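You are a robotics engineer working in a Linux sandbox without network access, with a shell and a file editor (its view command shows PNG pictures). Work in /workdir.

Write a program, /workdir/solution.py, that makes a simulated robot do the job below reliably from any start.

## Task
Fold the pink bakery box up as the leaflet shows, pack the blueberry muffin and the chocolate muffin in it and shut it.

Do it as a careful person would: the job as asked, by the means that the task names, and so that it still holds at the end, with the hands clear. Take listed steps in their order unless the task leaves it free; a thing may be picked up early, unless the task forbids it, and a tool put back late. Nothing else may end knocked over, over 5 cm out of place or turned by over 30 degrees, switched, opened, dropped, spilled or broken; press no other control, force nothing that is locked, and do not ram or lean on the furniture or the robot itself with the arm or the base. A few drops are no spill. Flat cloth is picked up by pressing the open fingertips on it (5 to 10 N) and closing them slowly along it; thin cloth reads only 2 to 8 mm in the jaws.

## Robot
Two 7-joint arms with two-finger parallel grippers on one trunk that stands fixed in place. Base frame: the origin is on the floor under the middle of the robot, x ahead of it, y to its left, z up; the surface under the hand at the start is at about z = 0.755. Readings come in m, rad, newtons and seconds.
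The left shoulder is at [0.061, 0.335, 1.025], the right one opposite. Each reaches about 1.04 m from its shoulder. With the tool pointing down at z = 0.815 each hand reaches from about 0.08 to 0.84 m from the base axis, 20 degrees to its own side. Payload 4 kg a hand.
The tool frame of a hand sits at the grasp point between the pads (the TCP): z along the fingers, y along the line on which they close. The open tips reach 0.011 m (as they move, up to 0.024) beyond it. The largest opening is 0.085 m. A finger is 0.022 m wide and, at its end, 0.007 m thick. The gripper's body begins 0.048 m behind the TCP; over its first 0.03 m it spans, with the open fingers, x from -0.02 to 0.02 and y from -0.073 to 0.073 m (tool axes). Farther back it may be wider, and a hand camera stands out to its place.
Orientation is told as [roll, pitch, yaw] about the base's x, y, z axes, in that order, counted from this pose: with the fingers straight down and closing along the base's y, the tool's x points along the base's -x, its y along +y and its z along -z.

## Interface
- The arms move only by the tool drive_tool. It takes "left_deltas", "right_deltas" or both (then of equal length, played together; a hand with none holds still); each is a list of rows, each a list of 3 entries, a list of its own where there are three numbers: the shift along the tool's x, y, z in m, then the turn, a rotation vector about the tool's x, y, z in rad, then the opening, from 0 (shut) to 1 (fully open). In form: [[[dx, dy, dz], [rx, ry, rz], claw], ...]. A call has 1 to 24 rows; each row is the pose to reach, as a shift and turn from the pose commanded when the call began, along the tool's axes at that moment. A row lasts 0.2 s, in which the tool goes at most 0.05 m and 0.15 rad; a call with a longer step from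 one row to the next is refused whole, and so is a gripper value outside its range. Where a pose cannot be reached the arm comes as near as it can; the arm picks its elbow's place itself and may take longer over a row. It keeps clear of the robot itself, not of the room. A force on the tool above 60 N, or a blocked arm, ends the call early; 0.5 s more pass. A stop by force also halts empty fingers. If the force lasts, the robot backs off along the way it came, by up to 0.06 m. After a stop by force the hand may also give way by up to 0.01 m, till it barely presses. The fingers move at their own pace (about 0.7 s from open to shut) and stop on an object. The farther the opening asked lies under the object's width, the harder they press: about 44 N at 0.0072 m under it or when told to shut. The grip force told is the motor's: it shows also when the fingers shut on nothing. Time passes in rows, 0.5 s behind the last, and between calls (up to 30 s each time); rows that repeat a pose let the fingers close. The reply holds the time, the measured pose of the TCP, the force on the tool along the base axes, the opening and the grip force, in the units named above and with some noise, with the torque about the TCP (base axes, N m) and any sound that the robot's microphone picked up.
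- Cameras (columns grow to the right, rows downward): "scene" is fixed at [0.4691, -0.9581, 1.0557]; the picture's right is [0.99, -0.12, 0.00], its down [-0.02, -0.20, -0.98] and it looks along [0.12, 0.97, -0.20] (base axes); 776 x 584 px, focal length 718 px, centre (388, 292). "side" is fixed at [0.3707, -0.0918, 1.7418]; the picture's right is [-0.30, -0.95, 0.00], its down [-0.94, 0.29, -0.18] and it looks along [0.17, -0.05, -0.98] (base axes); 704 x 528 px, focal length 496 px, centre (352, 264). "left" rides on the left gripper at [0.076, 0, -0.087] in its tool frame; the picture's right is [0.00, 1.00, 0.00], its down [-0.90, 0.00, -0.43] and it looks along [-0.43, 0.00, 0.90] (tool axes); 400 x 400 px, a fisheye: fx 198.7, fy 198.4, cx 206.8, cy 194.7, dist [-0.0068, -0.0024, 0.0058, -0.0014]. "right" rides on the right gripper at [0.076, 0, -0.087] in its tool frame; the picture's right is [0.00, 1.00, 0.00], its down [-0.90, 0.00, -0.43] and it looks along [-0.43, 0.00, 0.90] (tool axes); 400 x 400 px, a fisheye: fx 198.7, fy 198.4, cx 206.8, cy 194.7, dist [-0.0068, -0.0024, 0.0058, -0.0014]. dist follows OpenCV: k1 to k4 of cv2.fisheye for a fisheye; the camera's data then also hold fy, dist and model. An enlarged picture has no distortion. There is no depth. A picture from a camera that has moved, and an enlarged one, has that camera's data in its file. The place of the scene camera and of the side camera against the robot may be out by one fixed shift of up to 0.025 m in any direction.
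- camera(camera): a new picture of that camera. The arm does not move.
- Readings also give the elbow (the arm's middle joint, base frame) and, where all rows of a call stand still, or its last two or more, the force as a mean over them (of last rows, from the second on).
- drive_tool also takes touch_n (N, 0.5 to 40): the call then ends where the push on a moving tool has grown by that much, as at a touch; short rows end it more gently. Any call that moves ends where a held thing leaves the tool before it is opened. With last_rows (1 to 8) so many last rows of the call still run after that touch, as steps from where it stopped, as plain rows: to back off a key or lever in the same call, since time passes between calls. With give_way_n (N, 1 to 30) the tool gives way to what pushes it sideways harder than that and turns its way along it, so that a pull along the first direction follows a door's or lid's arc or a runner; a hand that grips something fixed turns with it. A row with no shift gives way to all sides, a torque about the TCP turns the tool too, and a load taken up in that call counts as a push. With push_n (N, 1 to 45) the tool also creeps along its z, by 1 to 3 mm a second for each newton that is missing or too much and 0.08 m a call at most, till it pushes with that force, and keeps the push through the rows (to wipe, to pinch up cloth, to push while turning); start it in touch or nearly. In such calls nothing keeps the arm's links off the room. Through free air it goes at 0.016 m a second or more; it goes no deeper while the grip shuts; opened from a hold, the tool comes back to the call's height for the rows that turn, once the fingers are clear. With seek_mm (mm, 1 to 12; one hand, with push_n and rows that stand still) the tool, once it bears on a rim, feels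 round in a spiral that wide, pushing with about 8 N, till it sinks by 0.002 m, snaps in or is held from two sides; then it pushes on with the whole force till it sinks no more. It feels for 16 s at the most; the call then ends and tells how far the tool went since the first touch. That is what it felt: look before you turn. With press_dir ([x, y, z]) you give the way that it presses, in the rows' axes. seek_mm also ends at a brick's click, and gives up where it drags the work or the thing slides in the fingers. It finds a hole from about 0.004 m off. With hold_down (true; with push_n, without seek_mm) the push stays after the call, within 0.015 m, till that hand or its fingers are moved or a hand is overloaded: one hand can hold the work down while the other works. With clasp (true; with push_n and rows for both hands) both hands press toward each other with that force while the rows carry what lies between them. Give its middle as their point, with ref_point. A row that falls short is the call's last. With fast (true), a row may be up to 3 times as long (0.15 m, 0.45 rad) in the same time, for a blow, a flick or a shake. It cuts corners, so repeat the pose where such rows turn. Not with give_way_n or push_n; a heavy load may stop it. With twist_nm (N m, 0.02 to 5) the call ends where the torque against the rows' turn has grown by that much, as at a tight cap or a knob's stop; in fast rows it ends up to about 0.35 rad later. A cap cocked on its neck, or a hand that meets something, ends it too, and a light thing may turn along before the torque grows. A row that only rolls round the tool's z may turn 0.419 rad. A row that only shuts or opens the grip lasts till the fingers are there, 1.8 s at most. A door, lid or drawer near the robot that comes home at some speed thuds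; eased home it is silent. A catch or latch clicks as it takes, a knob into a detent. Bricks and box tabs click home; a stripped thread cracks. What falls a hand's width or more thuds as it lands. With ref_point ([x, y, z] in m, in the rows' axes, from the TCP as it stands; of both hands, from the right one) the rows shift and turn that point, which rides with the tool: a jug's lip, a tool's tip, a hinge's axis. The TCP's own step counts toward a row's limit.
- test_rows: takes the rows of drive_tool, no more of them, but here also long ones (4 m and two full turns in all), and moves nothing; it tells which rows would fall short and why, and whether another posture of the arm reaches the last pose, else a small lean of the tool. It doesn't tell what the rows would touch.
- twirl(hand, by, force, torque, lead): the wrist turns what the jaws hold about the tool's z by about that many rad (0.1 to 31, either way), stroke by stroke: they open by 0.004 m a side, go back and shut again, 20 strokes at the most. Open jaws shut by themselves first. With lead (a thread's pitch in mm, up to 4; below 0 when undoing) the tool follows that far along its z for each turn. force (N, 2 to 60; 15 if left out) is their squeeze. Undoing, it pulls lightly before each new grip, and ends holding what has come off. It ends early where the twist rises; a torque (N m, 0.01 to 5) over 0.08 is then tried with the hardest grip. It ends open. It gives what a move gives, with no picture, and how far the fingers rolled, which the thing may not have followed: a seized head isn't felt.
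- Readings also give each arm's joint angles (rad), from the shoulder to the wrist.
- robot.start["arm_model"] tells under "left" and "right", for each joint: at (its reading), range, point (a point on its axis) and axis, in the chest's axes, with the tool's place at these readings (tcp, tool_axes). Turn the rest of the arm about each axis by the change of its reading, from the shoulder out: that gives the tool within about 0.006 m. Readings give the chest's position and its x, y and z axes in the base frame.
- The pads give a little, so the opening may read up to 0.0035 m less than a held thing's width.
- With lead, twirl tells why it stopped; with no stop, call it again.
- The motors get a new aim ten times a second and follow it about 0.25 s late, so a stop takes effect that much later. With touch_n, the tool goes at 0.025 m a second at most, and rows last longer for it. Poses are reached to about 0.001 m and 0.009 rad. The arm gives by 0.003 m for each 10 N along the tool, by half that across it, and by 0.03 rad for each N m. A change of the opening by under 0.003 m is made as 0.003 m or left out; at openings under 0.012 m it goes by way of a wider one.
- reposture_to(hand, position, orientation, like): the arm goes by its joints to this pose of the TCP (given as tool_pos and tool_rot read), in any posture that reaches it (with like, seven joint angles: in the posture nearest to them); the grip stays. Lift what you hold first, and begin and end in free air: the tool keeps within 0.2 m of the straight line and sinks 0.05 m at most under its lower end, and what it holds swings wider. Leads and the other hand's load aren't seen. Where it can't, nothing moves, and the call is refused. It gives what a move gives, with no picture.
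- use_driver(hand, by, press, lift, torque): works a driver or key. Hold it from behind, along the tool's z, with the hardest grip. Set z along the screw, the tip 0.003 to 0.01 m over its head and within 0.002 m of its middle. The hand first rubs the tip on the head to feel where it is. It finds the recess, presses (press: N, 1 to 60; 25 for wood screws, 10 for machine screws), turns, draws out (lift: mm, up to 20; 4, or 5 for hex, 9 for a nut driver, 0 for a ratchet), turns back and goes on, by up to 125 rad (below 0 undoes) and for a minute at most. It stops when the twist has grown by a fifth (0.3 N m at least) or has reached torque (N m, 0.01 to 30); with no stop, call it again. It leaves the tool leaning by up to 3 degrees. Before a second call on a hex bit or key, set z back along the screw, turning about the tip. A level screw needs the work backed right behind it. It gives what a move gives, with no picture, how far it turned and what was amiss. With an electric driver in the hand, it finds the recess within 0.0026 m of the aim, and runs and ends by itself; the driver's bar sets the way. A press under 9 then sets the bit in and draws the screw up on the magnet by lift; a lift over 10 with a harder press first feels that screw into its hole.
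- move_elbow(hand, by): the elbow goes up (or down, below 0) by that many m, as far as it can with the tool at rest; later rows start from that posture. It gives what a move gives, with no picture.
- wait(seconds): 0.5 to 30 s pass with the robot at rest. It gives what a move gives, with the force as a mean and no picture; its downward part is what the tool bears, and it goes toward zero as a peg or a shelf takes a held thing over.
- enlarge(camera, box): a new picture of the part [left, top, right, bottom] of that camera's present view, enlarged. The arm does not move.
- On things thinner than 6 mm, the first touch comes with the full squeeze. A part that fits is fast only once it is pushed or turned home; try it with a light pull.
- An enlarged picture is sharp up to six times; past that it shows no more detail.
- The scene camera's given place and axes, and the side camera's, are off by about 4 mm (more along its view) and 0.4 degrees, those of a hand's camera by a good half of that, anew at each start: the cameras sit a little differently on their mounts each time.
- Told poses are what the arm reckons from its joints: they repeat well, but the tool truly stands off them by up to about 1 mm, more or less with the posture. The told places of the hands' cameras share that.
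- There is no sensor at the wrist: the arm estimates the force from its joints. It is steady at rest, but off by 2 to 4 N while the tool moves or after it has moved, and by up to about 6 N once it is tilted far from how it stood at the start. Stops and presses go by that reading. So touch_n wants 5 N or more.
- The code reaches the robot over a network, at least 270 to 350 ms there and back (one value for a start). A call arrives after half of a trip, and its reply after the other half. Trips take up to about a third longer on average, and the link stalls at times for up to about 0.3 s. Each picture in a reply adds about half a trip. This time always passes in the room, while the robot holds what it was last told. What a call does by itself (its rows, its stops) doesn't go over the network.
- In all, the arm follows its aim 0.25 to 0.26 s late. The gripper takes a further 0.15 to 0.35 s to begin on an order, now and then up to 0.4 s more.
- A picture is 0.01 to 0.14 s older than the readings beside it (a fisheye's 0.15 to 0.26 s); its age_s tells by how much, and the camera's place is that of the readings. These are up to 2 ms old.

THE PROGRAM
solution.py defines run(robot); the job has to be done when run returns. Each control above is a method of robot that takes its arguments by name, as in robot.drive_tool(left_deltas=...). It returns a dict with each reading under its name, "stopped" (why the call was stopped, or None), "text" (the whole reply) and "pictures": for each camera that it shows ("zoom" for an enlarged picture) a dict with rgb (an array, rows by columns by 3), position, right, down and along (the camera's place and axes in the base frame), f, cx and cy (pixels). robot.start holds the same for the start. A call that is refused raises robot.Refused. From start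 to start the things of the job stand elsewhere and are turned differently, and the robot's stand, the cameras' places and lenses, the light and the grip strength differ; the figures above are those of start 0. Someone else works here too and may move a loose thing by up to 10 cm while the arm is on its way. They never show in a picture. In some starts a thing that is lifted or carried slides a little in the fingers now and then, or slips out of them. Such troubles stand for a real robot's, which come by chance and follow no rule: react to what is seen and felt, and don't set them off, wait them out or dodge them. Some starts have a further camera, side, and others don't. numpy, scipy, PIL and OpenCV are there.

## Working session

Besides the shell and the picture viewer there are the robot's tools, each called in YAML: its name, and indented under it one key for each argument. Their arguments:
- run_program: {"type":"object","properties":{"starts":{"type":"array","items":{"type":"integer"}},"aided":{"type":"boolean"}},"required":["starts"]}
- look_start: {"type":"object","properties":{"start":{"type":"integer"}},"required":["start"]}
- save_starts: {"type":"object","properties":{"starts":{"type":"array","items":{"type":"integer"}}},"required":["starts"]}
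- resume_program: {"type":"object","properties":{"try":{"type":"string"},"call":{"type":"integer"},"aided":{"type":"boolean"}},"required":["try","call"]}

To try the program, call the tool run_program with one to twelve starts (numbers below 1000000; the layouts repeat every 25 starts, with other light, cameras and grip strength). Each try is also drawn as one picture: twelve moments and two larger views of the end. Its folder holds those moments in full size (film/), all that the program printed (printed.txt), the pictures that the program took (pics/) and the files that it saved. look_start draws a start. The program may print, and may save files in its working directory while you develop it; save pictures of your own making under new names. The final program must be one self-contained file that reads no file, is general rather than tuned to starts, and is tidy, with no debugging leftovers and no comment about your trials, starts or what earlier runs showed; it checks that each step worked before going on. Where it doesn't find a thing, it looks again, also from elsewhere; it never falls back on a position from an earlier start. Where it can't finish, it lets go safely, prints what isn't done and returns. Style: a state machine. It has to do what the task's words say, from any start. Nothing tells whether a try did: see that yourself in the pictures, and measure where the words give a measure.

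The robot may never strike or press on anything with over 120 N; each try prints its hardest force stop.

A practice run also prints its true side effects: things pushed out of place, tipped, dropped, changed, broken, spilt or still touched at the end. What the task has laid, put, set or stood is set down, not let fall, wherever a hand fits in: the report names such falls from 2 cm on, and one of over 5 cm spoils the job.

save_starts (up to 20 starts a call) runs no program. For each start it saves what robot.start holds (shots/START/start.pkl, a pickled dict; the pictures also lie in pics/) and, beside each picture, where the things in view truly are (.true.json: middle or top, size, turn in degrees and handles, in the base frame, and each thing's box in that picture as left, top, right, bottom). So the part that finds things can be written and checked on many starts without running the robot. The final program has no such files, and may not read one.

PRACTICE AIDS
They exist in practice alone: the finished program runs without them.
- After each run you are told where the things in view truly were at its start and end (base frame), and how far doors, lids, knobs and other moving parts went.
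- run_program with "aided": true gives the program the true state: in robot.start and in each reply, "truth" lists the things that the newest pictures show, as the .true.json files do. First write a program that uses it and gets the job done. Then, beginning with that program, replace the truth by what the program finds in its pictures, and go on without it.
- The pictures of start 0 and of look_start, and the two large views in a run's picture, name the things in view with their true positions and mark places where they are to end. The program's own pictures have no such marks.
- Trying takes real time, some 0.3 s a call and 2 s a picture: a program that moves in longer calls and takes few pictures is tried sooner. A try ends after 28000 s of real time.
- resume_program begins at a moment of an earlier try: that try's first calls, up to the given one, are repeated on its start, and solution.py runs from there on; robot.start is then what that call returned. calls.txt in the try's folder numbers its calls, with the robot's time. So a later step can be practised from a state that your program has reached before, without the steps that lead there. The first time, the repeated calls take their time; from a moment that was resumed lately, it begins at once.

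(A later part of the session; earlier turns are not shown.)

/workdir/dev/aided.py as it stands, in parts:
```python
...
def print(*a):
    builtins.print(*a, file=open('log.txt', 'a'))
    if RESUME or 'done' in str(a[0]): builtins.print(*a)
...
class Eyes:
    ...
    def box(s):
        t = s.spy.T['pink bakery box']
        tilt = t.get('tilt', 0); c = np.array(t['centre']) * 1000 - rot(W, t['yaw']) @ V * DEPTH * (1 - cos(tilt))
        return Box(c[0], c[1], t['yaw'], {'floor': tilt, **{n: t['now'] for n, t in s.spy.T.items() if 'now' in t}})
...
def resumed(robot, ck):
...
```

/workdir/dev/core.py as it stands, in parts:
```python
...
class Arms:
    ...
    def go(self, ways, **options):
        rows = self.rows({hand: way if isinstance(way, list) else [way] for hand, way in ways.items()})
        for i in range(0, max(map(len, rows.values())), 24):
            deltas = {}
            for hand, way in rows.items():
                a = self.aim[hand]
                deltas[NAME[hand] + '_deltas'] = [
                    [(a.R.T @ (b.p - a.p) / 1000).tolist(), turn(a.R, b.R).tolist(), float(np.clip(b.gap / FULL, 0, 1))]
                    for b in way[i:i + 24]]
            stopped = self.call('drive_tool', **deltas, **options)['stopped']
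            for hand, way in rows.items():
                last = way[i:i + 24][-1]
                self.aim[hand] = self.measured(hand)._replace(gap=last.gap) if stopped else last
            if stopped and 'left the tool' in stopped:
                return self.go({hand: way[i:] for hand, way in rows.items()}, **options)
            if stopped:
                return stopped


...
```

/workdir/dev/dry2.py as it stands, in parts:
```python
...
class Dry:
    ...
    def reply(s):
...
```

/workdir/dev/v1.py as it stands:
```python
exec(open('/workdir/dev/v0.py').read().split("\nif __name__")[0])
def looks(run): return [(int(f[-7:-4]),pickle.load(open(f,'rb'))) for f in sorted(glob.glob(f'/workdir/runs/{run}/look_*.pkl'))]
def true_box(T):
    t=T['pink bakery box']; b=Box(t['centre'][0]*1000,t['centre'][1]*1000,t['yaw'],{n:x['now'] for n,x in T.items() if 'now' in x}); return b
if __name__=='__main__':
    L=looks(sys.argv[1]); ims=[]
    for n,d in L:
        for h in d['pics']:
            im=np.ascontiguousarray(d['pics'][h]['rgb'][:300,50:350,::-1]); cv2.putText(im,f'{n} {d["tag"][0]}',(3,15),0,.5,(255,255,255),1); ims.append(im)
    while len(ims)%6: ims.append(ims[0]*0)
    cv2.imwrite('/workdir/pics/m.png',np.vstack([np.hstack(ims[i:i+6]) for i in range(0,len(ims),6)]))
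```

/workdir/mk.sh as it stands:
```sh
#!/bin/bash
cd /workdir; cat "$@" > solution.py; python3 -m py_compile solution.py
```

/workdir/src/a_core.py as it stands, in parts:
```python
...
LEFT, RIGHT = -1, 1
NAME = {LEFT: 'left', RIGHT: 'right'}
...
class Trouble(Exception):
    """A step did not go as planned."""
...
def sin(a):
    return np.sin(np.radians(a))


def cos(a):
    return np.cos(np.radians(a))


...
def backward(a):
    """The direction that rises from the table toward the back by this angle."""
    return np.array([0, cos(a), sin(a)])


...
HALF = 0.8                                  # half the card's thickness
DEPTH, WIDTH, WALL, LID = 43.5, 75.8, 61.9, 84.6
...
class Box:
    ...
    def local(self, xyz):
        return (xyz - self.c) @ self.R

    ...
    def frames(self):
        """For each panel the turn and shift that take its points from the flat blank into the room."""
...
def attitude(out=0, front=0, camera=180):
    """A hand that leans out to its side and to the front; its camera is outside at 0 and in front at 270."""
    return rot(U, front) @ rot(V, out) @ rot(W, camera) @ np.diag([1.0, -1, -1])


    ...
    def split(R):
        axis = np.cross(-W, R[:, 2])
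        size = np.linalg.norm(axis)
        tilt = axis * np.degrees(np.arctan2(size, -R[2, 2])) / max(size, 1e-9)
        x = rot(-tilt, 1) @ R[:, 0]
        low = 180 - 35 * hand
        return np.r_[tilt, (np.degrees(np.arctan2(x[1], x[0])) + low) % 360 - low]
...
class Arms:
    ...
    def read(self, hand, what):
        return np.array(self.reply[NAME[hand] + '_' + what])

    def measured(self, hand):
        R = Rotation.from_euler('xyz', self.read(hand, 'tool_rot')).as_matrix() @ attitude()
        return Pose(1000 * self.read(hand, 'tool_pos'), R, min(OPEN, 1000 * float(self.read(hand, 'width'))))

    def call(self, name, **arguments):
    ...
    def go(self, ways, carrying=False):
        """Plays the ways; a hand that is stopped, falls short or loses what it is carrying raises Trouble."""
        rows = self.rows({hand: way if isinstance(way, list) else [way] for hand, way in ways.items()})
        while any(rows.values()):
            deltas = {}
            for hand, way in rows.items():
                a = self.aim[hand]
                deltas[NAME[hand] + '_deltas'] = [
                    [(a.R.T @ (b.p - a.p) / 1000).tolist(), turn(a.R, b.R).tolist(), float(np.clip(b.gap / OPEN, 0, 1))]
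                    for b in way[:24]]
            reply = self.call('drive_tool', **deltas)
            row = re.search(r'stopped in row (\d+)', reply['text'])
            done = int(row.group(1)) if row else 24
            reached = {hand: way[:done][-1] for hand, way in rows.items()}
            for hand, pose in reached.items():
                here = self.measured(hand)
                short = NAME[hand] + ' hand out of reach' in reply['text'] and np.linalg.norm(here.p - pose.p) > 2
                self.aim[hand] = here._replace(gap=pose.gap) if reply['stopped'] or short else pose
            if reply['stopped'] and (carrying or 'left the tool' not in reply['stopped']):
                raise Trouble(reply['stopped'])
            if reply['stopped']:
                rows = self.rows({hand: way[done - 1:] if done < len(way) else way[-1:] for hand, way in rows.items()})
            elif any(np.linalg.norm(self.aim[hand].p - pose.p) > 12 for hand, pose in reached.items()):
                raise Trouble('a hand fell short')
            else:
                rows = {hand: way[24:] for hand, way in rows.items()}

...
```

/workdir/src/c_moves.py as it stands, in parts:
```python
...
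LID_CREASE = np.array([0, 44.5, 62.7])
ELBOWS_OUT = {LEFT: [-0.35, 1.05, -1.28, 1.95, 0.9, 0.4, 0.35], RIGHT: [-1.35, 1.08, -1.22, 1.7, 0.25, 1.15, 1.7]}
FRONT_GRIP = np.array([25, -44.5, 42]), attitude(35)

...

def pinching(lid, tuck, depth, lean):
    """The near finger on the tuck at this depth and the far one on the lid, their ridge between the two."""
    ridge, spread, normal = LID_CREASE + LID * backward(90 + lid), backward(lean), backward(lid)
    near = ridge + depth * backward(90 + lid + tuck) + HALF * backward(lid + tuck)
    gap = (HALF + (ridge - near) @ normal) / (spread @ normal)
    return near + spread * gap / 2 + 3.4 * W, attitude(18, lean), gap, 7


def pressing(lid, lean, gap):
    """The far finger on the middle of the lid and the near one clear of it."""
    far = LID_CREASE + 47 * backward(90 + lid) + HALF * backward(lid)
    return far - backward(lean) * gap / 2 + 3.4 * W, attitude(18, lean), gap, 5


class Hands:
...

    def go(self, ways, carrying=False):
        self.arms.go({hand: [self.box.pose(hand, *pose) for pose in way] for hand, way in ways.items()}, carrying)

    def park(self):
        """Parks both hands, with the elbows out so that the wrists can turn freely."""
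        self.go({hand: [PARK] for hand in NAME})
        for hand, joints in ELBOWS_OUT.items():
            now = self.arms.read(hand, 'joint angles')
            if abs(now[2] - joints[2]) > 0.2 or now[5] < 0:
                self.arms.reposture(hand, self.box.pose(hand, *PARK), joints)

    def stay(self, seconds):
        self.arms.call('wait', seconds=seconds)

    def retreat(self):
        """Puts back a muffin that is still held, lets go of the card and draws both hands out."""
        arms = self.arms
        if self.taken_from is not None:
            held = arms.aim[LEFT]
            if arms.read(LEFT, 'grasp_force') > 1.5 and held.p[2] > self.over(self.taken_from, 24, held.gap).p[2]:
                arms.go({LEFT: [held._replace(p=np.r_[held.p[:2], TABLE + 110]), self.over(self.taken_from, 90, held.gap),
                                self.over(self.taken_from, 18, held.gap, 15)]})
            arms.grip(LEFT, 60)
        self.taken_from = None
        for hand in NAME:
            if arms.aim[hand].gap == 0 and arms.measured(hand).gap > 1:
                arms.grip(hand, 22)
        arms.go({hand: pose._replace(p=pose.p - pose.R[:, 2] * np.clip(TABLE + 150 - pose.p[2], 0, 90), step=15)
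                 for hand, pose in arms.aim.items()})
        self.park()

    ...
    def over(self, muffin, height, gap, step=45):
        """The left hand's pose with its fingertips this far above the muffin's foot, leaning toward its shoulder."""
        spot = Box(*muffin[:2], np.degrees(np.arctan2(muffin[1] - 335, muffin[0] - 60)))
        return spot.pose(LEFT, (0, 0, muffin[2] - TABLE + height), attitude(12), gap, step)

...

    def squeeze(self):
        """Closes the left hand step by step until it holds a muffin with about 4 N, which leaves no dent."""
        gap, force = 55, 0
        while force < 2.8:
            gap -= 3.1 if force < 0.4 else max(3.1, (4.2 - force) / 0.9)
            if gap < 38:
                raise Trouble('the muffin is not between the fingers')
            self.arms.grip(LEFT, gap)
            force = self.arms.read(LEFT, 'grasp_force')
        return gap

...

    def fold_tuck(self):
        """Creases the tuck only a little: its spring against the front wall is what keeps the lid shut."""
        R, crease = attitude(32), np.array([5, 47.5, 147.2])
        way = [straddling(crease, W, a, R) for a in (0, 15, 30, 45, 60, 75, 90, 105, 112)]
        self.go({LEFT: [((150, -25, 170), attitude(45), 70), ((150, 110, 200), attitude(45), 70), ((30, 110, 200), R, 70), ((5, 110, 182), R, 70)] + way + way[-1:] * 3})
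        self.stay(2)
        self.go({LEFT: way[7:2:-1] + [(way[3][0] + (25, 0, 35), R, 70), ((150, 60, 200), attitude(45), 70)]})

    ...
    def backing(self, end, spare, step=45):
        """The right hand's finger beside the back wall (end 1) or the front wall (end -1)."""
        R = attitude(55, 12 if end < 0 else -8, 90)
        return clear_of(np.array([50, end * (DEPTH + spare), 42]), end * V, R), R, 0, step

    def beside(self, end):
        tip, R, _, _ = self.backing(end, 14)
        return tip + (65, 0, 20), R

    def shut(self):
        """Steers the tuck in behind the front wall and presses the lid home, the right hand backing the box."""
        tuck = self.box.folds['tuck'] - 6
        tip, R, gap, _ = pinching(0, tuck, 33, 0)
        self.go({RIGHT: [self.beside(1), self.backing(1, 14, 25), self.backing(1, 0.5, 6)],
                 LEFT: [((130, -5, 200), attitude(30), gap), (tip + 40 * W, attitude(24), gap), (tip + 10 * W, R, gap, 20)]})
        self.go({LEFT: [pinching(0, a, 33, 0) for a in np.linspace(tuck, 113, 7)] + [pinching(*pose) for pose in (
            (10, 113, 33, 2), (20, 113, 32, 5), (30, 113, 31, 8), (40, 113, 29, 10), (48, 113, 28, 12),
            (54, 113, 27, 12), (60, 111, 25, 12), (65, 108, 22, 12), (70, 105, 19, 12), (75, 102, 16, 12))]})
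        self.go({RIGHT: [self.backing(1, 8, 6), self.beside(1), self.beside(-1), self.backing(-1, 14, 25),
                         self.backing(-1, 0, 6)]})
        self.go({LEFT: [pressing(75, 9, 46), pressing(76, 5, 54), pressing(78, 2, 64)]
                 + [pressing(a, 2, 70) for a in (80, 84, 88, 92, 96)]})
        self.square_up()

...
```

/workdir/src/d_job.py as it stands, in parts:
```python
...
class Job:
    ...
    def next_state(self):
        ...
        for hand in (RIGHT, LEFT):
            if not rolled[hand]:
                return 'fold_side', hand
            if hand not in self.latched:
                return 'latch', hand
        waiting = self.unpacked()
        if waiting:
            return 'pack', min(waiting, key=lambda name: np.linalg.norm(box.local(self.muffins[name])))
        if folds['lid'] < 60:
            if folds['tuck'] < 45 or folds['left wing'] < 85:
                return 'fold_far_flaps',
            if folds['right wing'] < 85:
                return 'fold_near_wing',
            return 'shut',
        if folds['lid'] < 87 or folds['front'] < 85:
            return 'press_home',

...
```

```bash
cd /workdir; sed -n 176,191p runs/050_start36/calls.txt; awk '$1>=176 && $1<=188' runs/050_start36/joints.txt | cut -c1-330; echo; awk '$1>=169 && $1<=181' runs/050_start37/joints.txt | cut -c1-330;  python3 - <<'E'
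exec(open('/workdir/dev/v1.py').read().split("\nif __name__")[0])
ims=[]
for n,d in looks('050_start36'):
    if n in (176,188):
        print(n,{k:round(v['now']) for k,v in d['T'].items() if 'now' in v and k in d['fresh']})
        for h in d['pics']: ims.append(cv2.resize(d['pics'][h]['rgb'][60:260,100:300,::-1],None,fx=2.5,fy=2.5,interpolation=cv2.INTER_CUBIC))
print([n for n,d in looks('050_start36')])
E
```

```text
176 483.4 s camera
177 484.0 s camera
178 484.6 s camera
179 489.6 s drive_tool
180 495.8 s drive_tool
181 499.5 s drive_tool
182 502.2 s drive_tool
183 503.9 s drive_tool
184 505.0 s drive_tool
185 508.8 s wait
186 510.7 s drive_tool
187 514.0 s drive_tool
188 514.3 s camera
189 514.9 s camera
190 515.4 s camera
191 521.4 s drive_tool
179 [0.387, 0.887, -0.972, 1.166, 0.595, 1.117, 0.358] [-0.81, 1.093, -0.674, 1.747, -0.361, 0.895, 0.52] [0.362, 0.2159, 1.295] [0.3119, -0.6042, 1.222] [-2.5, -0.6, -0.6] [-2.3, 0.2, -2.6]
180 [0.564, 0.775, -0.71, 1.611, 0.895, 0.653, -0.068] [-0.808, 1.093, -0.672, 1.747, -0.361, 0.895, 0.52] [0.3101, 0.1799, 1.3281] [0.312, -0.6032, 1.2219] [0.9, 5.6, 25.5] [-0.8, 0.8, -2.4]
181 [0.565, 0.775, -0.709, 1.611, 0.895, 0.653, -0.068] [-1.199, 1.126, -0.846, 2.281, -0.326, 0.412, 0.976] [0.3101, 0.1799, 1.3281] [0.1899, -0.6849, 1.21] [0.1, 5.7, 26.0] [-3.7, 1.3, -3.2]
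182 [0.475, 0.902, -0.817, 1.538, 0.761, 0.712, 0.075] [-1.199, 1.127, -0.845, 2.281, -0.325, 0.408, 0.976] [0.3539, 0.187, 1.289] [0.1899, -0.6849, 1.21] [1.6, 2.0, 9.6] [-3.9, 0.4, -2.7]
183 [0.48, 0.895, -0.812, 1.543, 0.766, 0.707, 0.068] [-1.196, 1.127, -0.845, 2.271, -0.325, 0.419, 0.974] [0.3522, 0.186, 1.2921] [0.191, -0.685, 1.2092] [-0.1, 0.2, 2.1] [-3.7, 0.2, -1.5]
184 [0.478, 0.895, -0.813, 1.541, 0.763, 0.709, 0.072] [-1.194, 1.126, -0.845, 2.272, -0.326, 0.415, 0.972] [0.3529, 0.1871, 1.291] [0.192, -0.6841, 1.21] [-0.1, 0.9, 2.9] [-2.8, -2.9, -0.1]
186 [0.37, 0.773, -0.918, 1.553, 0.656, 0.827, 0.159] [-1.346, 1.026, -0.805, 2.194, -0.257, 0.67, 0.988] [0.334, 0.233, 1.3291] [0.132, -0.68, 1.246] [-0.7, -1.5, -0.7] [-2.4, 0.2, -4.4]
187 [-0.483, 0.939, -1.269, 2.112, 0.689, 0.279, 0.546] [-1.386, 1.014, -1.211, 1.894, 0.201, 1.033, 1.717] [0.3531, 0.4951, 1.2779] [0.1159, -0.68, 1.252] [-0.7, -1.4, -2.1] [-3.6, 1.7, -1.4]

172 [0.478, 0.805, -0.707, 1.164, 0.349, 1.058, 0.49] [-0.806, 1.107, -0.695, 1.721, -0.323, 0.911, 0.487] [0.33, 0.1981, 1.3191] [0.314, -0.605, 1.2169] [0.0, 0.8, 0.9] [1.8, -2.5, -2.3]
173 [0.712, 0.731, -0.438, 1.618, 0.59, 0.529, 0.147] [-0.806, 1.107, -0.695, 1.719, -0.323, 0.911, 0.487] [0.275, 0.1519, 1.34] [0.314, -0.605, 1.2169] [0.0, -0.1, 3.5] [1.7, -2.4, -2.7]
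174 [0.71, 0.733, -0.44, 1.616, 0.59, 0.531, 0.148] [-1.19, 1.129, -0.857, 2.255, -0.279, 0.436, 0.927] [0.2757, 0.1519, 1.3392] [0.193, -0.6839, 1.209] [0.6, 0.3, 2.6] [0.0, -1.4, -2.6]
175 [0.592, 0.829, -0.579, 1.534, 0.471, 0.623, 0.276] [-1.192, 1.129, -0.859, 2.255, -0.281, 0.436, 0.927] [0.3189, 0.164, 1.3109] [0.193, -0.6839, 1.209] [0.0, 0.9, 7.6] [-0.5, -1.8, -2.8]
176 [0.593, 0.829, -0.578, 1.536, 0.473, 0.623, 0.276] [-1.187, 1.129, -0.857, 2.25, -0.281, 0.442, 0.923] [0.319, 0.163, 1.3119] [0.1951, -0.6839, 1.2089] [0.0, 1.0, 7.5] [-2.5, -2.3, -2.6]
178 [0.473, 0.709, -0.696, 1.546, 0.424, 0.759, 0.33] [-1.337, 1.04, -0.824, 2.168, -0.22, 0.688, 0.946] [0.304, 0.213, 1.3471] [0.1362, -0.6832, 1.2418] [0.9, -0.3, -0.1] [0.3, -0.8, -1.9]
179 [-0.454, 0.892, -1.178, 2.124, 0.407, 0.216, 0.812] [-1.368, 1.042, -1.234, 1.864, 0.234, 1.061, 1.695] [0.347, 0.4801, 1.2931] [0.123, -0.685, 1.242] [-0.4, 0.1, 1.2] [1.3, -1.2, -1.9]
[5, 9, 15, 21, 31, 42, 52, 64, 76, 84, 102, 120, 122, 134, 136, 148, 167, 178, 190, 197, 204]
```

```bash
cd /workdir; python3 - <<'E'
exec(open('/workdir/dev/v1.py').read().split("\nif __name__")[0])
ims=[]
for run,ns in (('050_start36',(178,190)),('050_start37',(171,))):
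  for n,d in looks(run):
    if n in ns:
        print(n,d['T']['pink bakery box']['centre'],d['T']['pink bakery box']['yaw'],'pink bakery box' in d['fresh'],{k:round(v['now'],1) for k,v in d['T'].items() if 'now' in v and k in d['fresh']})
        for h in d['pics']: ims.append(cv2.resize(d['pics'][h]['rgb'][40:240,100:300,::-1],None,fx=2.2,fy=2.2,interpolation=cv2.INTER_CUBIC))
cv2.imwrite('pics/m.png',np.hstack([np.vstack(ims[i:i+2]) for i in (0,2,4)]))
E
ls runs/050_start36/film
```

```text
178 [0.419, -0.186, 0.756] -91.0 True {'right outer': 89.6, 'right front ear': 89.3, 'right back ear': 89.3, 'right top': 88.6, 'right inner': 90.7, 'left outer': 89.6, 'left front ear': 89.4, 'left back ear': 89.3, 'right wing': 96.4, 'left inner': 93.3, 'left top': 86.0, 'left wing': 96.1}
190 [0.423, -0.184, 0.756] -95.0 True {'right outer': 89.6, 'right front ear': 89.4, 'right back ear': 89.4, 'right top': 88.6, 'right inner': 90.7, 'left outer': 89.6, 'left front ear': 89.4, 'left back ear': 89.4, 'right wing': 96.2, 'left inner': 93.3, 'left top': 86.0, 'left wing': 96.1}
171 [0.422, -0.186, 0.756] -90.0 True {'right front ear': 89.3, 'right outer': 89.6, 'left front ear': 89.3, 'right top': 88.9, 'left inner': 91.7, 'right inner': 90.4, 'left outer': 89.6, 'right back ear': 89.3, 'left top': 87.6, 'left back ear': 89.3, 'left wing': 95.2, 'right wing': 98.8}
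00_0s.png
01_23s.png
02_53s.png
03_74s.png
04_105s.png
05_140s.png
06_186s.png
07_242s.png
08_309s.png
09_363s.png
10_448s.png
11_547s.png
```

View /workdir/pics/m.png

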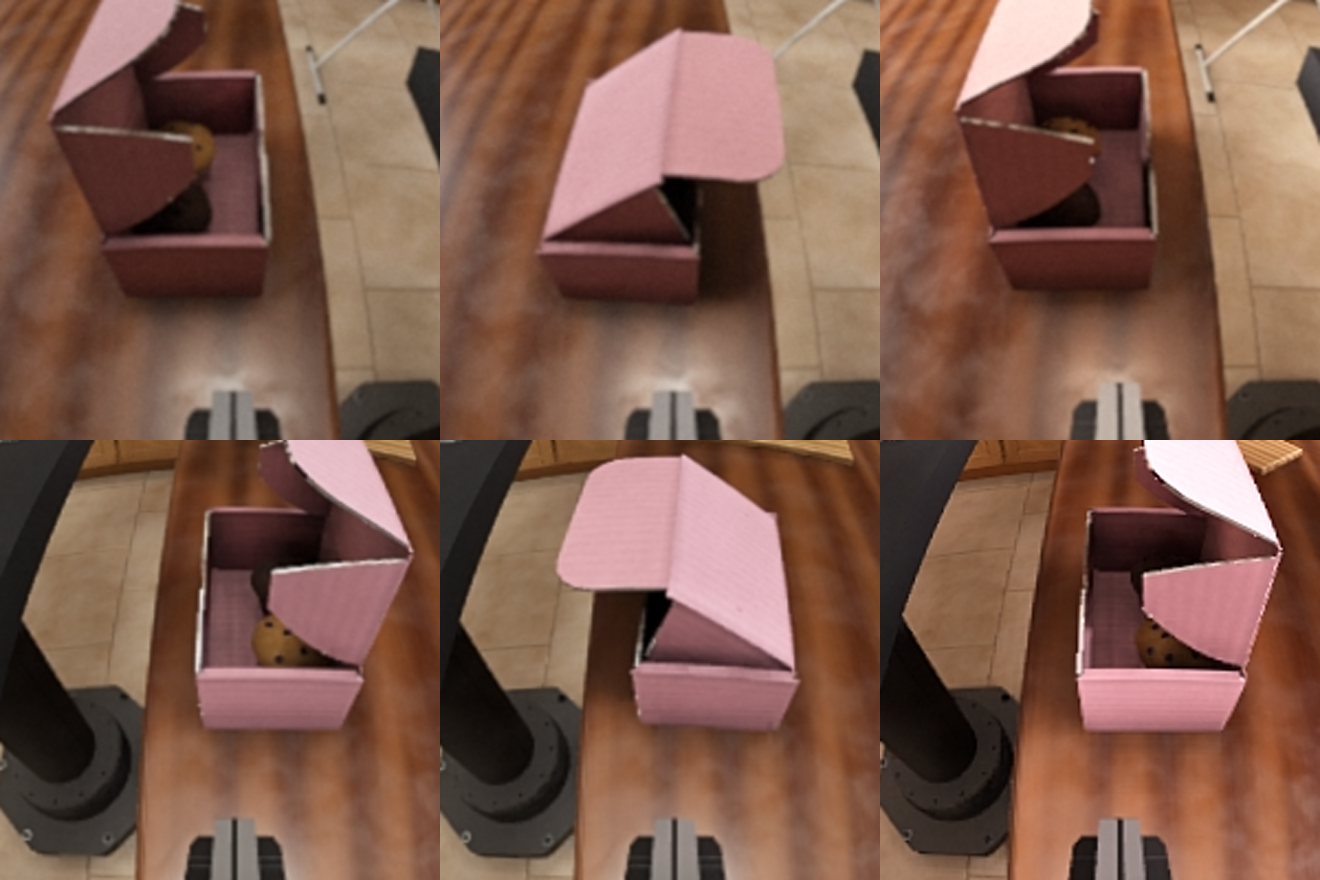

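```bash
cd /workdir; python3 - <<'E'
p='src/c_moves.py'; s=open(p).read()
a=s.index('    def squeeze(self):'); b=s.index('    def fold_tuck(self):')
s=s[:a]+'''    def holding(self):
        """Whether the left hand feels a muffin between its fingers."""
        for _ in range(2):
            self.stay(0.7)
            if self.arms.read(LEFT, 'grasp_force') > 0.5:
                return True
        return False

    def pack(self, muffin, place):
        """Takes the muffin gently by its rim, carries it low and sets it down in the box at this u."""
        arms, R = self.arms, attitude(12)

        def check():
            if not self.holding():
                raise Trouble('the muffin is not between the fingers')
        self.taken_from = muffin
        arms.go({LEFT: [self.over(muffin, 60, 75), self.over(muffin, 18, 75, 25), self.over(muffin, 18, 58)]})
        arms.go({LEFT: [self.over(muffin, 18, GENTLE)] * 6})
        check()
        arms.go({LEFT: self.over(muffin, 34, GENTLE, 10)}, check)
        self.go({LEFT: [((165, 0, 46), R, GENTLE, 25), ((135, 0, 96), R, GENTLE, 20), ((-place, 8, 96), R, GENTLE, 20),
                        ((-place, 13, 70), R, GENTLE, 15), ((-place, 14, 20), R, GENTLE, 10)]}, check)
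        self.taken_from = None
        self.go({LEFT: [((-place, 15, 20), R, 56)] * 4 + [((-place, 15, 60), R, 56, 10), ((-place, 0, 125), R, 56)]})
        self.park()

'''+s[b:]
s=s.replace("FRONT_GRIP = ","GENTLE = 47                                 # the opening that holds a muffin with about 3 N, which leaves no dent\nFRONT_GRIP = ")
s=s.replace('''    def go(self, ways, carrying=False):
        self.arms.go({hand: [self.box.pose(hand, *pose) for pose in way] for hand, way in ways.items()}, carrying)''','''    def go(self, ways, check=None):
        self.arms.go({hand: [self.box.pose(hand, *pose) for pose in way] for hand, way in ways.items()}, check)''')
s=s.replace("if arms.read(LEFT, 'grasp_force') > 1.5 and held.p[2] > self.over(self.taken_from, 24, held.gap).p[2]:","if held.p[2] > self.over(self.taken_from, 24, held.gap).p[2] and self.holding():")
open(p,'w').write(s)
p='src/a_core.py'; s=open(p).read()
s=s.replace('''    def go(self, ways, carrying=False):
        """Plays the ways; a hand that is stopped, falls short or loses what it is carrying raises Trouble."""''','''    def go(self, ways, check=None):
        """Plays the ways; a hand that is stopped or falls short raises Trouble. A lost hold calls check and goes on."""''')
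s=s.replace('''            if reply['stopped'] and (carrying or 'left the tool' not in reply['stopped']):
                raise Trouble(reply['stopped'])
            if reply['stopped']:
''','''            if reply['stopped'] and 'left the tool' not in reply['stopped']:
                raise Trouble(reply['stopped'])
            if reply['stopped']:
                if check:
                    check()
''')
open(p,'w').write(s)
E
cat > dev/x5.py <<'E'
def run(robot):
    j, report = resumed(robot, CK); H = j.hands; A = j.arms
    def rep(tag):
        for c in j.eyes.cams: A.call('camera', camera=c)
        s = A.robot; b = j.eyes.box(); R, sh = b.frames()['tuck']; tip = b.local(R @ [0, 246, 0] + sh)
        print(tag, 'box', H.box.local(b.c)[:2], b.yaw, *[f"{n}={b.folds[n]:.0f}" for n in ('front', 'back', 'lid', 'tuck')], 'tip', tip[1:], 'F', *[A.read(h, 'contact_force') for h in NAME], 'gap', round(A.aim[LEFT].gap, 1), A.measured(LEFT).gap)
    rep('start')
    tuck = H.box.folds['tuck'] - 6
    tip, R, gap, _ = pinching(0, tuck, 33, 0)
    H.go({RIGHT: [H.beside(1), H.backing(1, 14, 25), H.backing(1, 0.5, 6)],
          LEFT: [((130, -5, 200), attitude(30), gap), (tip + 40 * W, attitude(24), gap), (tip + 10 * W, R, gap, 20)]})
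    H.go({LEFT: [pinching(0, a, 33, 0) for a in np.linspace(tuck, 113, 7)]}); rep('pinched')
    for pose in ((10, 113, 33, 2), (20, 113, 32, 5), (30, 113, 31, 8), (40, 113, 29, 10), (48, 113, 28, 12), (54, 113, 27, 12), (60, 111, 25, 12)):
        H.go({LEFT: [pinching(*pose)]})
        if pose[0] >= 20: rep(pose)
CK = ('050_start36', 178)
E
./mk.sh src/a_core.py src/b_eyes.py src/c_moves.py src/d_job.py dev/aided.py dev/x5.py
```

```text
(no output)
```

resume_program:
  try: "050_start36"
  call: 178
  aided: true

```text
start 36: the program ran to its end; ended at 520 s after 41 calls; force stops 0; side effects: muffin box back is still touched; muffin box lid is still touched; muffin box flap is still touched; picture: runs/056_start36/film.png
truly, at the start (base frame, m): pink bakery box middle [0.492, -0.184, 0.756], turned -79.0 degrees; blueberry muffin middle [0.472, 0.19, 0.787], turned 81.0 degrees; pink bakery box inside top [0.496, -0.183, 0.757], turned -79.0 degrees; chocolate muffin middle [0.57, 0.174, 0.787], turned 121.0 degrees; pink bakery box right outer wall middle [0.513, -0.289, 0.756], turned to -0.0 degrees (shut 90.0, open 0.0); pink bakery box front wall middle [0.42, -0.198, 0.756], turned to 0.0 degrees (shut 90.0, open 0.0); pink bakery box right front ear middle [0.439, -0.288, 0.756], turned to -0.0 degrees (shut 90.0, open 0.0); pink bakery box back wall middle [0.566, -0.169, 0.756], turned to -0.0 degrees (shut 90.0, open 0.0); pink bakery box right back ear middle [0.581, -0.26, 0.756], turned to 0.0 degrees (shut 90.0, open 0.0); pink bakery box right wall top middle [0.52, -0.321, 0.756], turned to -0.0 degrees (shut 90.0, open 0.0); pink bakery box right inner wall middle [0.526, -0.353, 0.756], turned to -0.0 degrees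 (shut 90.0, open 0.0); pink bakery box left outer wall middle [0.472, -0.079, 0.756], turned to -0.0 degrees (shut 90.0, open 0.0); pink bakery box left front ear middle [0.403, -0.107, 0.756], turned to -0.0 degrees (shut 90.0, open 0.0); pink bakery box left back ear middle [0.546, -0.079, 0.756], turned to 0.0 degrees (shut 90.0, open 0.0); pink bakery box lid middle [0.638, -0.155, 0.756], turned to -0.0 degrees (shut 90.0, open 0.0); pink bakery box right lid wing middle [0.655, -0.244, 0.756], turned to 0.0 degrees (shut 90.0, open 0.0)
truly, at the end (base frame, m): pink bakery box middle [0.422, -0.186, 0.756], turned -91.0 degrees; pink bakery box tuck flap middle [0.386, -0.185, 0.832], turned to 108.7 degrees (shut 90.0, open 0.0); pink bakery box lid middle [0.428, -0.186, 0.839], turned to 59.4 degrees (shut 90.0, open 0.0); pink bakery box right wall top middle [0.42, -0.26, 0.818], turned to 88.6 degrees (shut 90.0, open 0.0); pink bakery box right inner wall middle [0.42, -0.257, 0.788], turned to 90.7 degrees (shut 90.0, open 0.0); pink bakery box right outer wall middle [0.42, -0.262, 0.787], turned to 89.6 degrees (shut 90.0, open 0.0); pink bakery box right lid wing middle [0.415, -0.251, 0.819], turned to 96.3 degrees (shut 90.0, open 0.0); pink bakery box back wall middle [0.465, -0.187, 0.787], turned to 90.9 degrees (shut 90.0, open 0.0); pink bakery box left lid wing middle [0.418, -0.121, 0.819], turned to 96.1 degrees (shut 90.0, open 0.0); pink bakery box front wall middle [0.378, -0.185, 0.787], turned to 89.4 degrees (shut 90.0, open 0.0); pink bakery box left wall top middle [0.424, -0.112, 0.818], turned to 86.0 degrees (shut 90.0, open 0.0); pink bakery box left front ear middle [0.399, -0.112, 0.785], turned to 89.4 degrees (shut 90.0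, open 0.0); pink bakery box left outer wall middle [0.424, -0.11, 0.787], turned to 89.6 degrees (shut 90.0, open 0.0); bakery box leaflet middle [0.841, -0.154, 0.888], turned -90.0 degrees; muffin board middle [0.521, 0.182, 0.761], turned -99.0 degrees
truly, parts that move: pink bakery box right outer wall turns from 90 (shut) to 0 (open) degrees: -0 at the start, -0 to 90.4 on the way, 89.6 at the end; pink bakery box front wall turns from 90 (shut) to 0 (open) degrees: 0 at the start, 0 to 149.9 on the way, 89.4 at the end; pink bakery box right front ear turns from 90 (shut) to 0 (open) degrees: -0 at the start, -27.7 to 155.1 on the way, 89.3 at the end; pink bakery box back wall turns from 90 (shut) to 0 (open) degrees: -0 at the start, -0 to 146.1 on the way, 90.9 at the end; pink bakery box right back ear turns from 90 (shut) to 0 (open) degrees: 0 at the start, -18.3 to 151 on the way, 89.3 at the end; pink bakery box right wall top turns from 90 (shut) to 0 (open) degrees: -0 at the start, -0 to 88.6 on the way, 88.6 at the end; pink bakery box right inner wall turns from 90 (shut) to 0 (open) degrees: -0 at the start, -0 to 107.2 on the way, 90.7 at the end; pink bakery box left outer wall turns from 90 (shut) to 0 (open) degrees: -0 at the start, -0 to 90.4 on the way, 89.6 at the end
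start box [0. 0.] -91.0 front=90 back=90 lid=-1 tuck=62 tip [ -3.7 174.3] F [-0.6 -1.8 -2.5] [-2.9 -1.2 -2.7] gap 0.0 0.0
pinched box [0. 0.] -91.0 front=90 back=90 lid=3 tuck=114 tip [-10.3 121.7] F [-2.5 -0.8  1.9] [-2.1  2.4 -2.8] gap 31.5 30.700000000000003
(20, 113, 32, 5) box [0. 0.] -91.0 front=90 back=91 lid=18 tuck=114 tip [-26.  104.5] F [-0.9 -0.6  1.5] [-1.7  1.9 -3.4] gap 31.6 31.3
(30, 113, 31, 8) box [0. 0.] -91.0 front=90 back=91 lid=27 tuck=114 tip [-32.1  92.5] F [-1.4 -0.4  2.1] [-1.8  1.1 -3.3] gap 32.0 31.3
(40, 113, 29, 10) box [0. 0.] -91.0 front=90 back=91 lid=37 tuck=114 tip [-36.   79.5] F [-1.2 -1.   0.9] [-1.8  1.1 -3.4] gap 32.1 31.6
(48, 113, 28, 12) box [-0.1  3. ] -91.0 front=90 back=91 lid=48 tuck=114 tip [-37.7  65. ] F [-0.6 -0.9  0.4] [-1.7  1.1 -3.4] gap 33.2 31.6
(54, 113, 27, 12) box [-0.1  3. ] -91.0 front=89 back=91 lid=54 tuck=110 tip [-41.9  58. ] F [-1.5 -0.5  0.6] [-1.8  1.2 -3.3] gap 34.9 35.7
(60, 111, 25, 12) box [-0.1  3. ] -91.0 front=89 back=91 lid=59 tuck=109 tip [-41.6  49.6] F [-1.7 -0.5  0.8] [-1.5  1.1 -3.5] gap 36.5 36.0
```

```bash
cd /workdir; python3 - <<'E'
p='src/c_moves.py'; s=open(p).read()
a=s.index('def pinching('); b=s.index('def pressing(')
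s=s[:a]+'''def pinching(lid, tuck, lean, gap=40):
    """The near finger on the tuck and the far one on the lid, their ridge between the two."""
    ridge, spread = LID_CREASE + LID * backward(90 + lid), backward(lean)
    depth = (gap * cos(lid - lean) - HALF * (1 - cos(tuck))) / sin(tuck)
    near = ridge + depth * backward(90 + lid + tuck) + HALF * backward(lid + tuck)
    return near + spread * gap / 2 + 3.4 * W, attitude(18, lean), gap, 7


'''+s[b:]
a=s.index('    def shut(self):'); b=s.index("        self.go({RIGHT: [self.backing(1, 8, 6)")
s=s[:a]+'''    def shut(self):
        """Steers the tuck in behind the front wall and presses the lid home, the right hand backing the box."""
        tuck = self.box.folds['tuck'] - 6
        tip, R, gap, _ = pinching(0, tuck, 0)
        self.go({RIGHT: [self.beside(1), self.backing(1, 14, 25), self.backing(1, -1.5, 6)],
                 LEFT: [((130, -5, 215), attitude(30), gap), (tip + 35 * W, attitude(24), gap), (tip + 10 * W, R, gap, 20)]})
        self.go({LEFT: [pinching(0, a, 0) for a in np.linspace(tuck, 108, 6)] + [pinching(*pose) for pose in (
            (10, 110, 2), (20, 111, 5), (30, 113, 8), (40, 117, 10), (48, 120, 12), (54, 120, 12),
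            (60, 115, 12), (65, 110, 12), (70, 106, 12), (75, 102, 12))]})
'''+s[b:]
open(p,'w').write(s)
E
cat > dev/x5.py <<'E'
def run(robot):
    j, report = resumed(robot, CK); H = j.hands; A = j.arms
    def rep(tag):
        for c in j.eyes.cams: A.call('camera', camera=c)
        s = A.robot; b = j.eyes.box(); R, sh = b.frames()['tuck']; tip = b.local(R @ [0, 246, 0] + sh)
        print(tag, 'box', H.box.local(b.c)[:2], b.yaw, *[f"{n}={b.folds[n]:.0f}" for n in ('front', 'back', 'lid', 'tuck')], 'tip', tip[1:], 'F', *[A.read(h, 'contact_force') for h in NAME], 'gap', round(A.aim[LEFT].gap, 1), A.measured(LEFT).gap)
    old = H.go
    def go(ways, check=None):
        if list(ways) == [LEFT] and len(ways[LEFT]) == 16:
            w = ways[LEFT]
            for a, b in ((0, 6), (6, 9), (9, 11), (11, 12), (12, 16)): old({LEFT: w[a:b]}); rep(b)
        else: old(ways); rep('')
    H.go = go
    H.shut(); H.stay(30); rep('later')
CK = ('050_start36', 178)
E
./mk.sh src/a_core.py src/b_eyes.py src/c_moves.py src/d_job.py dev/aided.py dev/x5.py
```

```text
(no output)
```

resume_program:
  try: "050_start36"
  call: 178
  aided: true

```text
start 36: the program ran to its end; ended at 576 s after 62 calls; force stops 0; side effects: none; picture: runs/057_start36/film.png
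truly, at the start (base frame, m): pink bakery box middle [0.492, -0.184, 0.756], turned -79.0 degrees; blueberry muffin middle [0.472, 0.19, 0.787], turned 81.0 degrees; pink bakery box inside top [0.496, -0.183, 0.757], turned -79.0 degrees; chocolate muffin middle [0.57, 0.174, 0.787], turned 121.0 degrees; pink bakery box right outer wall middle [0.513, -0.289, 0.756], turned to -0.0 degrees (shut 90.0, open 0.0); pink bakery box front wall middle [0.42, -0.198, 0.756], turned to 0.0 degrees (shut 90.0, open 0.0); pink bakery box right front ear middle [0.439, -0.288, 0.756], turned to -0.0 degrees (shut 90.0, open 0.0); pink bakery box back wall middle [0.566, -0.169, 0.756], turned to -0.0 degrees (shut 90.0, open 0.0); pink bakery box right back ear middle [0.581, -0.26, 0.756], turned to 0.0 degrees (shut 90.0, open 0.0); pink bakery box right wall top middle [0.52, -0.321, 0.756], turned to -0.0 degrees (shut 90.0, open 0.0); pink bakery box right inner wall middle [0.526, -0.353, 0.756], turned to -0.0 degrees (shut 90.0, open 0.0); pink bakery box left outer wall middle [0.472, -0.079, 0.756], turned to -0.0 degrees (shut 90.0, open 0.0); pink bakery box left front ear middle [0.403, -0.107, 0.756], turned to -0.0 degrees (shut 90.0, open 0.0); pink bakery box left back ear middle [0.546, -0.079, 0.756], turned to 0.0 degrees (shut 90.0, open 0.0); pink bakery box lid middle [0.638, -0.155, 0.756], turned to -0.0 degrees (shut 90.0, open 0.0); pink bakery box right lid wing middle [0.655, -0.244, 0.756], turned to 0.0 degrees (shut 90.0, open 0.0)
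truly, at the end (base frame, m): pink bakery box middle [0.419, -0.186, 0.756], turned -88.0 degrees; pink bakery box left wall top middle [0.416, -0.112, 0.818], turned to 86.0 degrees (shut 90.0, open 0.0); pink bakery box right wall top middle [0.422, -0.26, 0.818], turned to 88.6 degrees (shut 90.0, open 0.0); pink bakery box left outer wall middle [0.416, -0.11, 0.787], turned to 89.6 degrees (shut 90.0, open 0.0); pink bakery box left inner wall middle [0.416, -0.115, 0.788], turned to 93.3 degrees (shut 90.0, open 0.0); pink bakery box left lid wing middle [0.418, -0.121, 0.793], turned to 96.1 degrees (shut 90.0, open 0.0); pink bakery box right outer wall middle [0.422, -0.262, 0.787], turned to 89.6 degrees (shut 90.0, open 0.0); pink bakery box right inner wall middle [0.421, -0.257, 0.788], turned to 90.7 degrees (shut 90.0, open 0.0); pink bakery box right lid wing middle [0.422, -0.251, 0.793], turned to 96.2 degrees (shut 90.0, open 0.0); pink bakery box lid middle [0.419, -0.186, 0.816], turned to 91.5 degrees (shut 90.0, open 0.0); pink bakery box front wall middle [0.375, -0.187, 0.787], turned to 89.2 degrees (shut 90.0, open 0.0); pink bakery box back wall middle [0.462, -0.184, 0.787], turned to 91.2 degrees (shut 90.0, open 0.0); muffin board middle [0.521, 0.182, 0.761], turned -99.0 degrees
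truly, parts that move: pink bakery box right outer wall turns from 90 (shut) to 0 (open) degrees: -0 at the start, -0 to 89.6 on the way, 89.6 at the end; pink bakery box front wall turns from 90 (shut) to 0 (open) degrees: 0 at the start, 0 to 90.3 on the way, 89.2 at the end; pink bakery box right front ear turns from 90 (shut) to 0 (open) degrees: -0 at the start, -0 to 89.4 on the way, 89.3 at the end; pink bakery box back wall turns from 90 (shut) to 0 (open) degrees: -0 at the start, -0 to 91.3 on the way, 91.2 at the end; pink bakery box right back ear turns from 90 (shut) to 0 (open) degrees: 0 at the start, 0 to 0 on the way, 0 at the end; pink bakery box right wall top turns from 90 (shut) to 0 (open) degrees: -0 at the start, -0 to 88.6 on the way, 88.6 at the end; pink bakery box right inner wall turns from 90 (shut) to 0 (open) degrees: -0 at the start, -0 to 90.7 on the way, 90.7 at the end; pink bakery box left outer wall turns from 90 (shut) to 0 (open) degrees: -0 at the start, -0 to 89.6 on the way, 89.6 at the end
 box [ 0. -1.] -91.0 front=90 back=90 lid=-1 tuck=62 tip [ -3.7 174.3] F [-2.5 -0.7 -0.9] [-3.4  0.1 -2.4] gap 40.0 40.0
6 box [ 0. -1.] -91.0 front=90 back=90 lid=2 tuck=109 tip [-11.1 127.6] F [-2.7 -1.1  1. ] [-3.3  0.1 -2.3] gap 40.0 40.0
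9 box [0. 0.] -91.0 front=90 back=91 lid=27 tuck=114 tip [-31.8  93.1] F [-1.5 -1.7  2.2] [-2.7  0.3 -2.7] gap 40.0 40.9
11 box [-1.  2.] -92.0 front=90 back=90 lid=46 tuck=114 tip [-36.8  67.7] F [-3.3 -0.5  3.6] [-0.2  0.1 -2.8] gap 40.0 41.5
12 box [-0.1  3. ] -93.0 front=90 back=90 lid=54 tuck=114 tip [-36.8  56.8] F [-2.3  1.4  2.5] [-1.4 -1.1 -3.9] gap 40.0 41.2
16 box [-0.  1.] -93.0 front=90 back=91 lid=73 tuck=105 tip [-40.1  30. ] F [-0.2  0.   0.9] [-2.6 -0.3 -3.8] gap 40.0 40.300000000000004
 box [-0.  2.] -92.0 front=90 back=91 lid=74 tuck=103 tip [-41.3  28.9] F [-0.2 -0.8 -0.1] [-2.3  1.9 -3.1] gap 40.0 40.300000000000004
 box [0. 0.] -89.0 front=89 back=91 lid=92 tuck=88 tip [-41.5   2.6] F [-0.4  2.1  5.3] [-4.3  0.8 -3.4] gap 70.0 71.3
 box [0. 0.] -89.0 front=89 back=91 lid=92 tuck=88 tip [-41.5   2.6] F [0.7 1.6 4.3] [-5.2  1.5 -2. ] gap 70.0 71.3
 box [0. 0.] -89.0 front=89 back=91 lid=92 tuck=88 tip [-41.5   2.7] F [-1.  -0.8 -1.6] [-3.   1.6 -3.2] gap 70.0 70.5
 box [0. 0.] -88.0 front=89 back=91 lid=92 tuck=88 tip [-41.5   2.7] F [-0.4 -1.8 -2.3] [-2.5  0.8 -2.9] gap 0.0 0.0
later box [0. 0.] -88.0 front=89 back=91 lid=92 tuck=88 tip [-41.5   2.7] F [-0.3 -2.  -1.9] [-2.5  0.8 -2.8] gap 0.0 0.0
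```

```bash
cd /workdir; python3 - <<'E'
p='src/c_moves.py'; s=open(p).read()
a=s.index('    def shut(self):'); b=s.index("        self.go({RIGHT: [self.backing(1, 8, 6)")
s=s[:a]+'''    def shut(self):
        """Holds the tuck against the wings, steers it in behind the front wall and presses the lid home."""
        lid, tuck = np.clip(self.box.folds['lid'] - 3, 0, 44), max(54, self.box.folds['tuck'] - 6)
        tip, R, gap, _ = pinching(lid, tuck)
        self.go({RIGHT: [self.beside(1), self.backing(1, 14, 25), self.backing(1, -1, 6)],
                 LEFT: [((130, -5, 215), attitude(30), gap), ((*tip[:2], 215), attitude(24), gap), (tip + 10 * W, R, gap, 20)]})
        self.go({LEFT: [pinching(lid, a) for a in np.linspace(tuck, 108, 6)]
                 + [pinching(*pose) for pose in ((10, 110), (20, 111), (30, 113), (40, 117), (46, 120)) if pose[0] > lid]})
        self.go({LEFT: [pinching(*pose) for pose in ((51, 120), (56, 120), (60, 116), (65, 111), (70, 106), (75, 102))]},
                touch_n=12)
'''+s[b:]
s=s.replace('''def pinching(lid, tuck, lean, gap=40):''','''def pinching(lid, tuck, gap=40):''')
s=s.replace('''    ridge, spread = LID_CREASE + LID * backward(90 + lid), backward(lean)
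''','''    ridge, lean = LID_CREASE + LID * backward(90 + lid), min(12, lid / 4)
''').replace("return near + spread * gap / 2 + 3.4 * W, attitude(18, lean), gap, 7","return near + backward(lean) * gap / 2 + 3.4 * W, attitude(18, lean), gap, 7")
s=s.replace('''    def go(self, ways, check=None):
        self.arms.go({hand: [self.box.pose(hand, *pose) for pose in way] for hand, way in ways.items()}, check)''','''    def go(self, ways, check=None, **options):
        self.arms.go({hand: [self.box.pose(hand, *pose) for pose in way] for hand, way in ways.items()}, check, **options)''')
open(p,'w').write(s)
p='src/a_core.py'; s=open(p).read()
s=s.replace("def go(self, ways, check=None):","def go(self, ways, check=None, **options):").replace("self.call('drive_tool', **deltas)","self.call('drive_tool', **deltas, **options)")
open(p,'w').write(s)
p='src/d_job.py'; s=open(p).read()
s=s.replace('''        if folds['lid'] < 60:
            if folds['tuck'] < 45 or folds['left wing'] < 85:
                return 'fold_far_flaps',
            if folds['right wing'] < 85:
                return 'fold_near_wing',
            return 'shut',
''','''        if folds['right wing'] < 85:
            return ('fold_far_flaps',) if folds['tuck'] < 45 or folds['left wing'] < 85 else ('fold_near_wing',)
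        if folds['lid'] < 60:
            return 'shut',
''')
open(p,'w').write(s)
E
python3 dev/v1.py 050_start37
```

```text
(no output)
```

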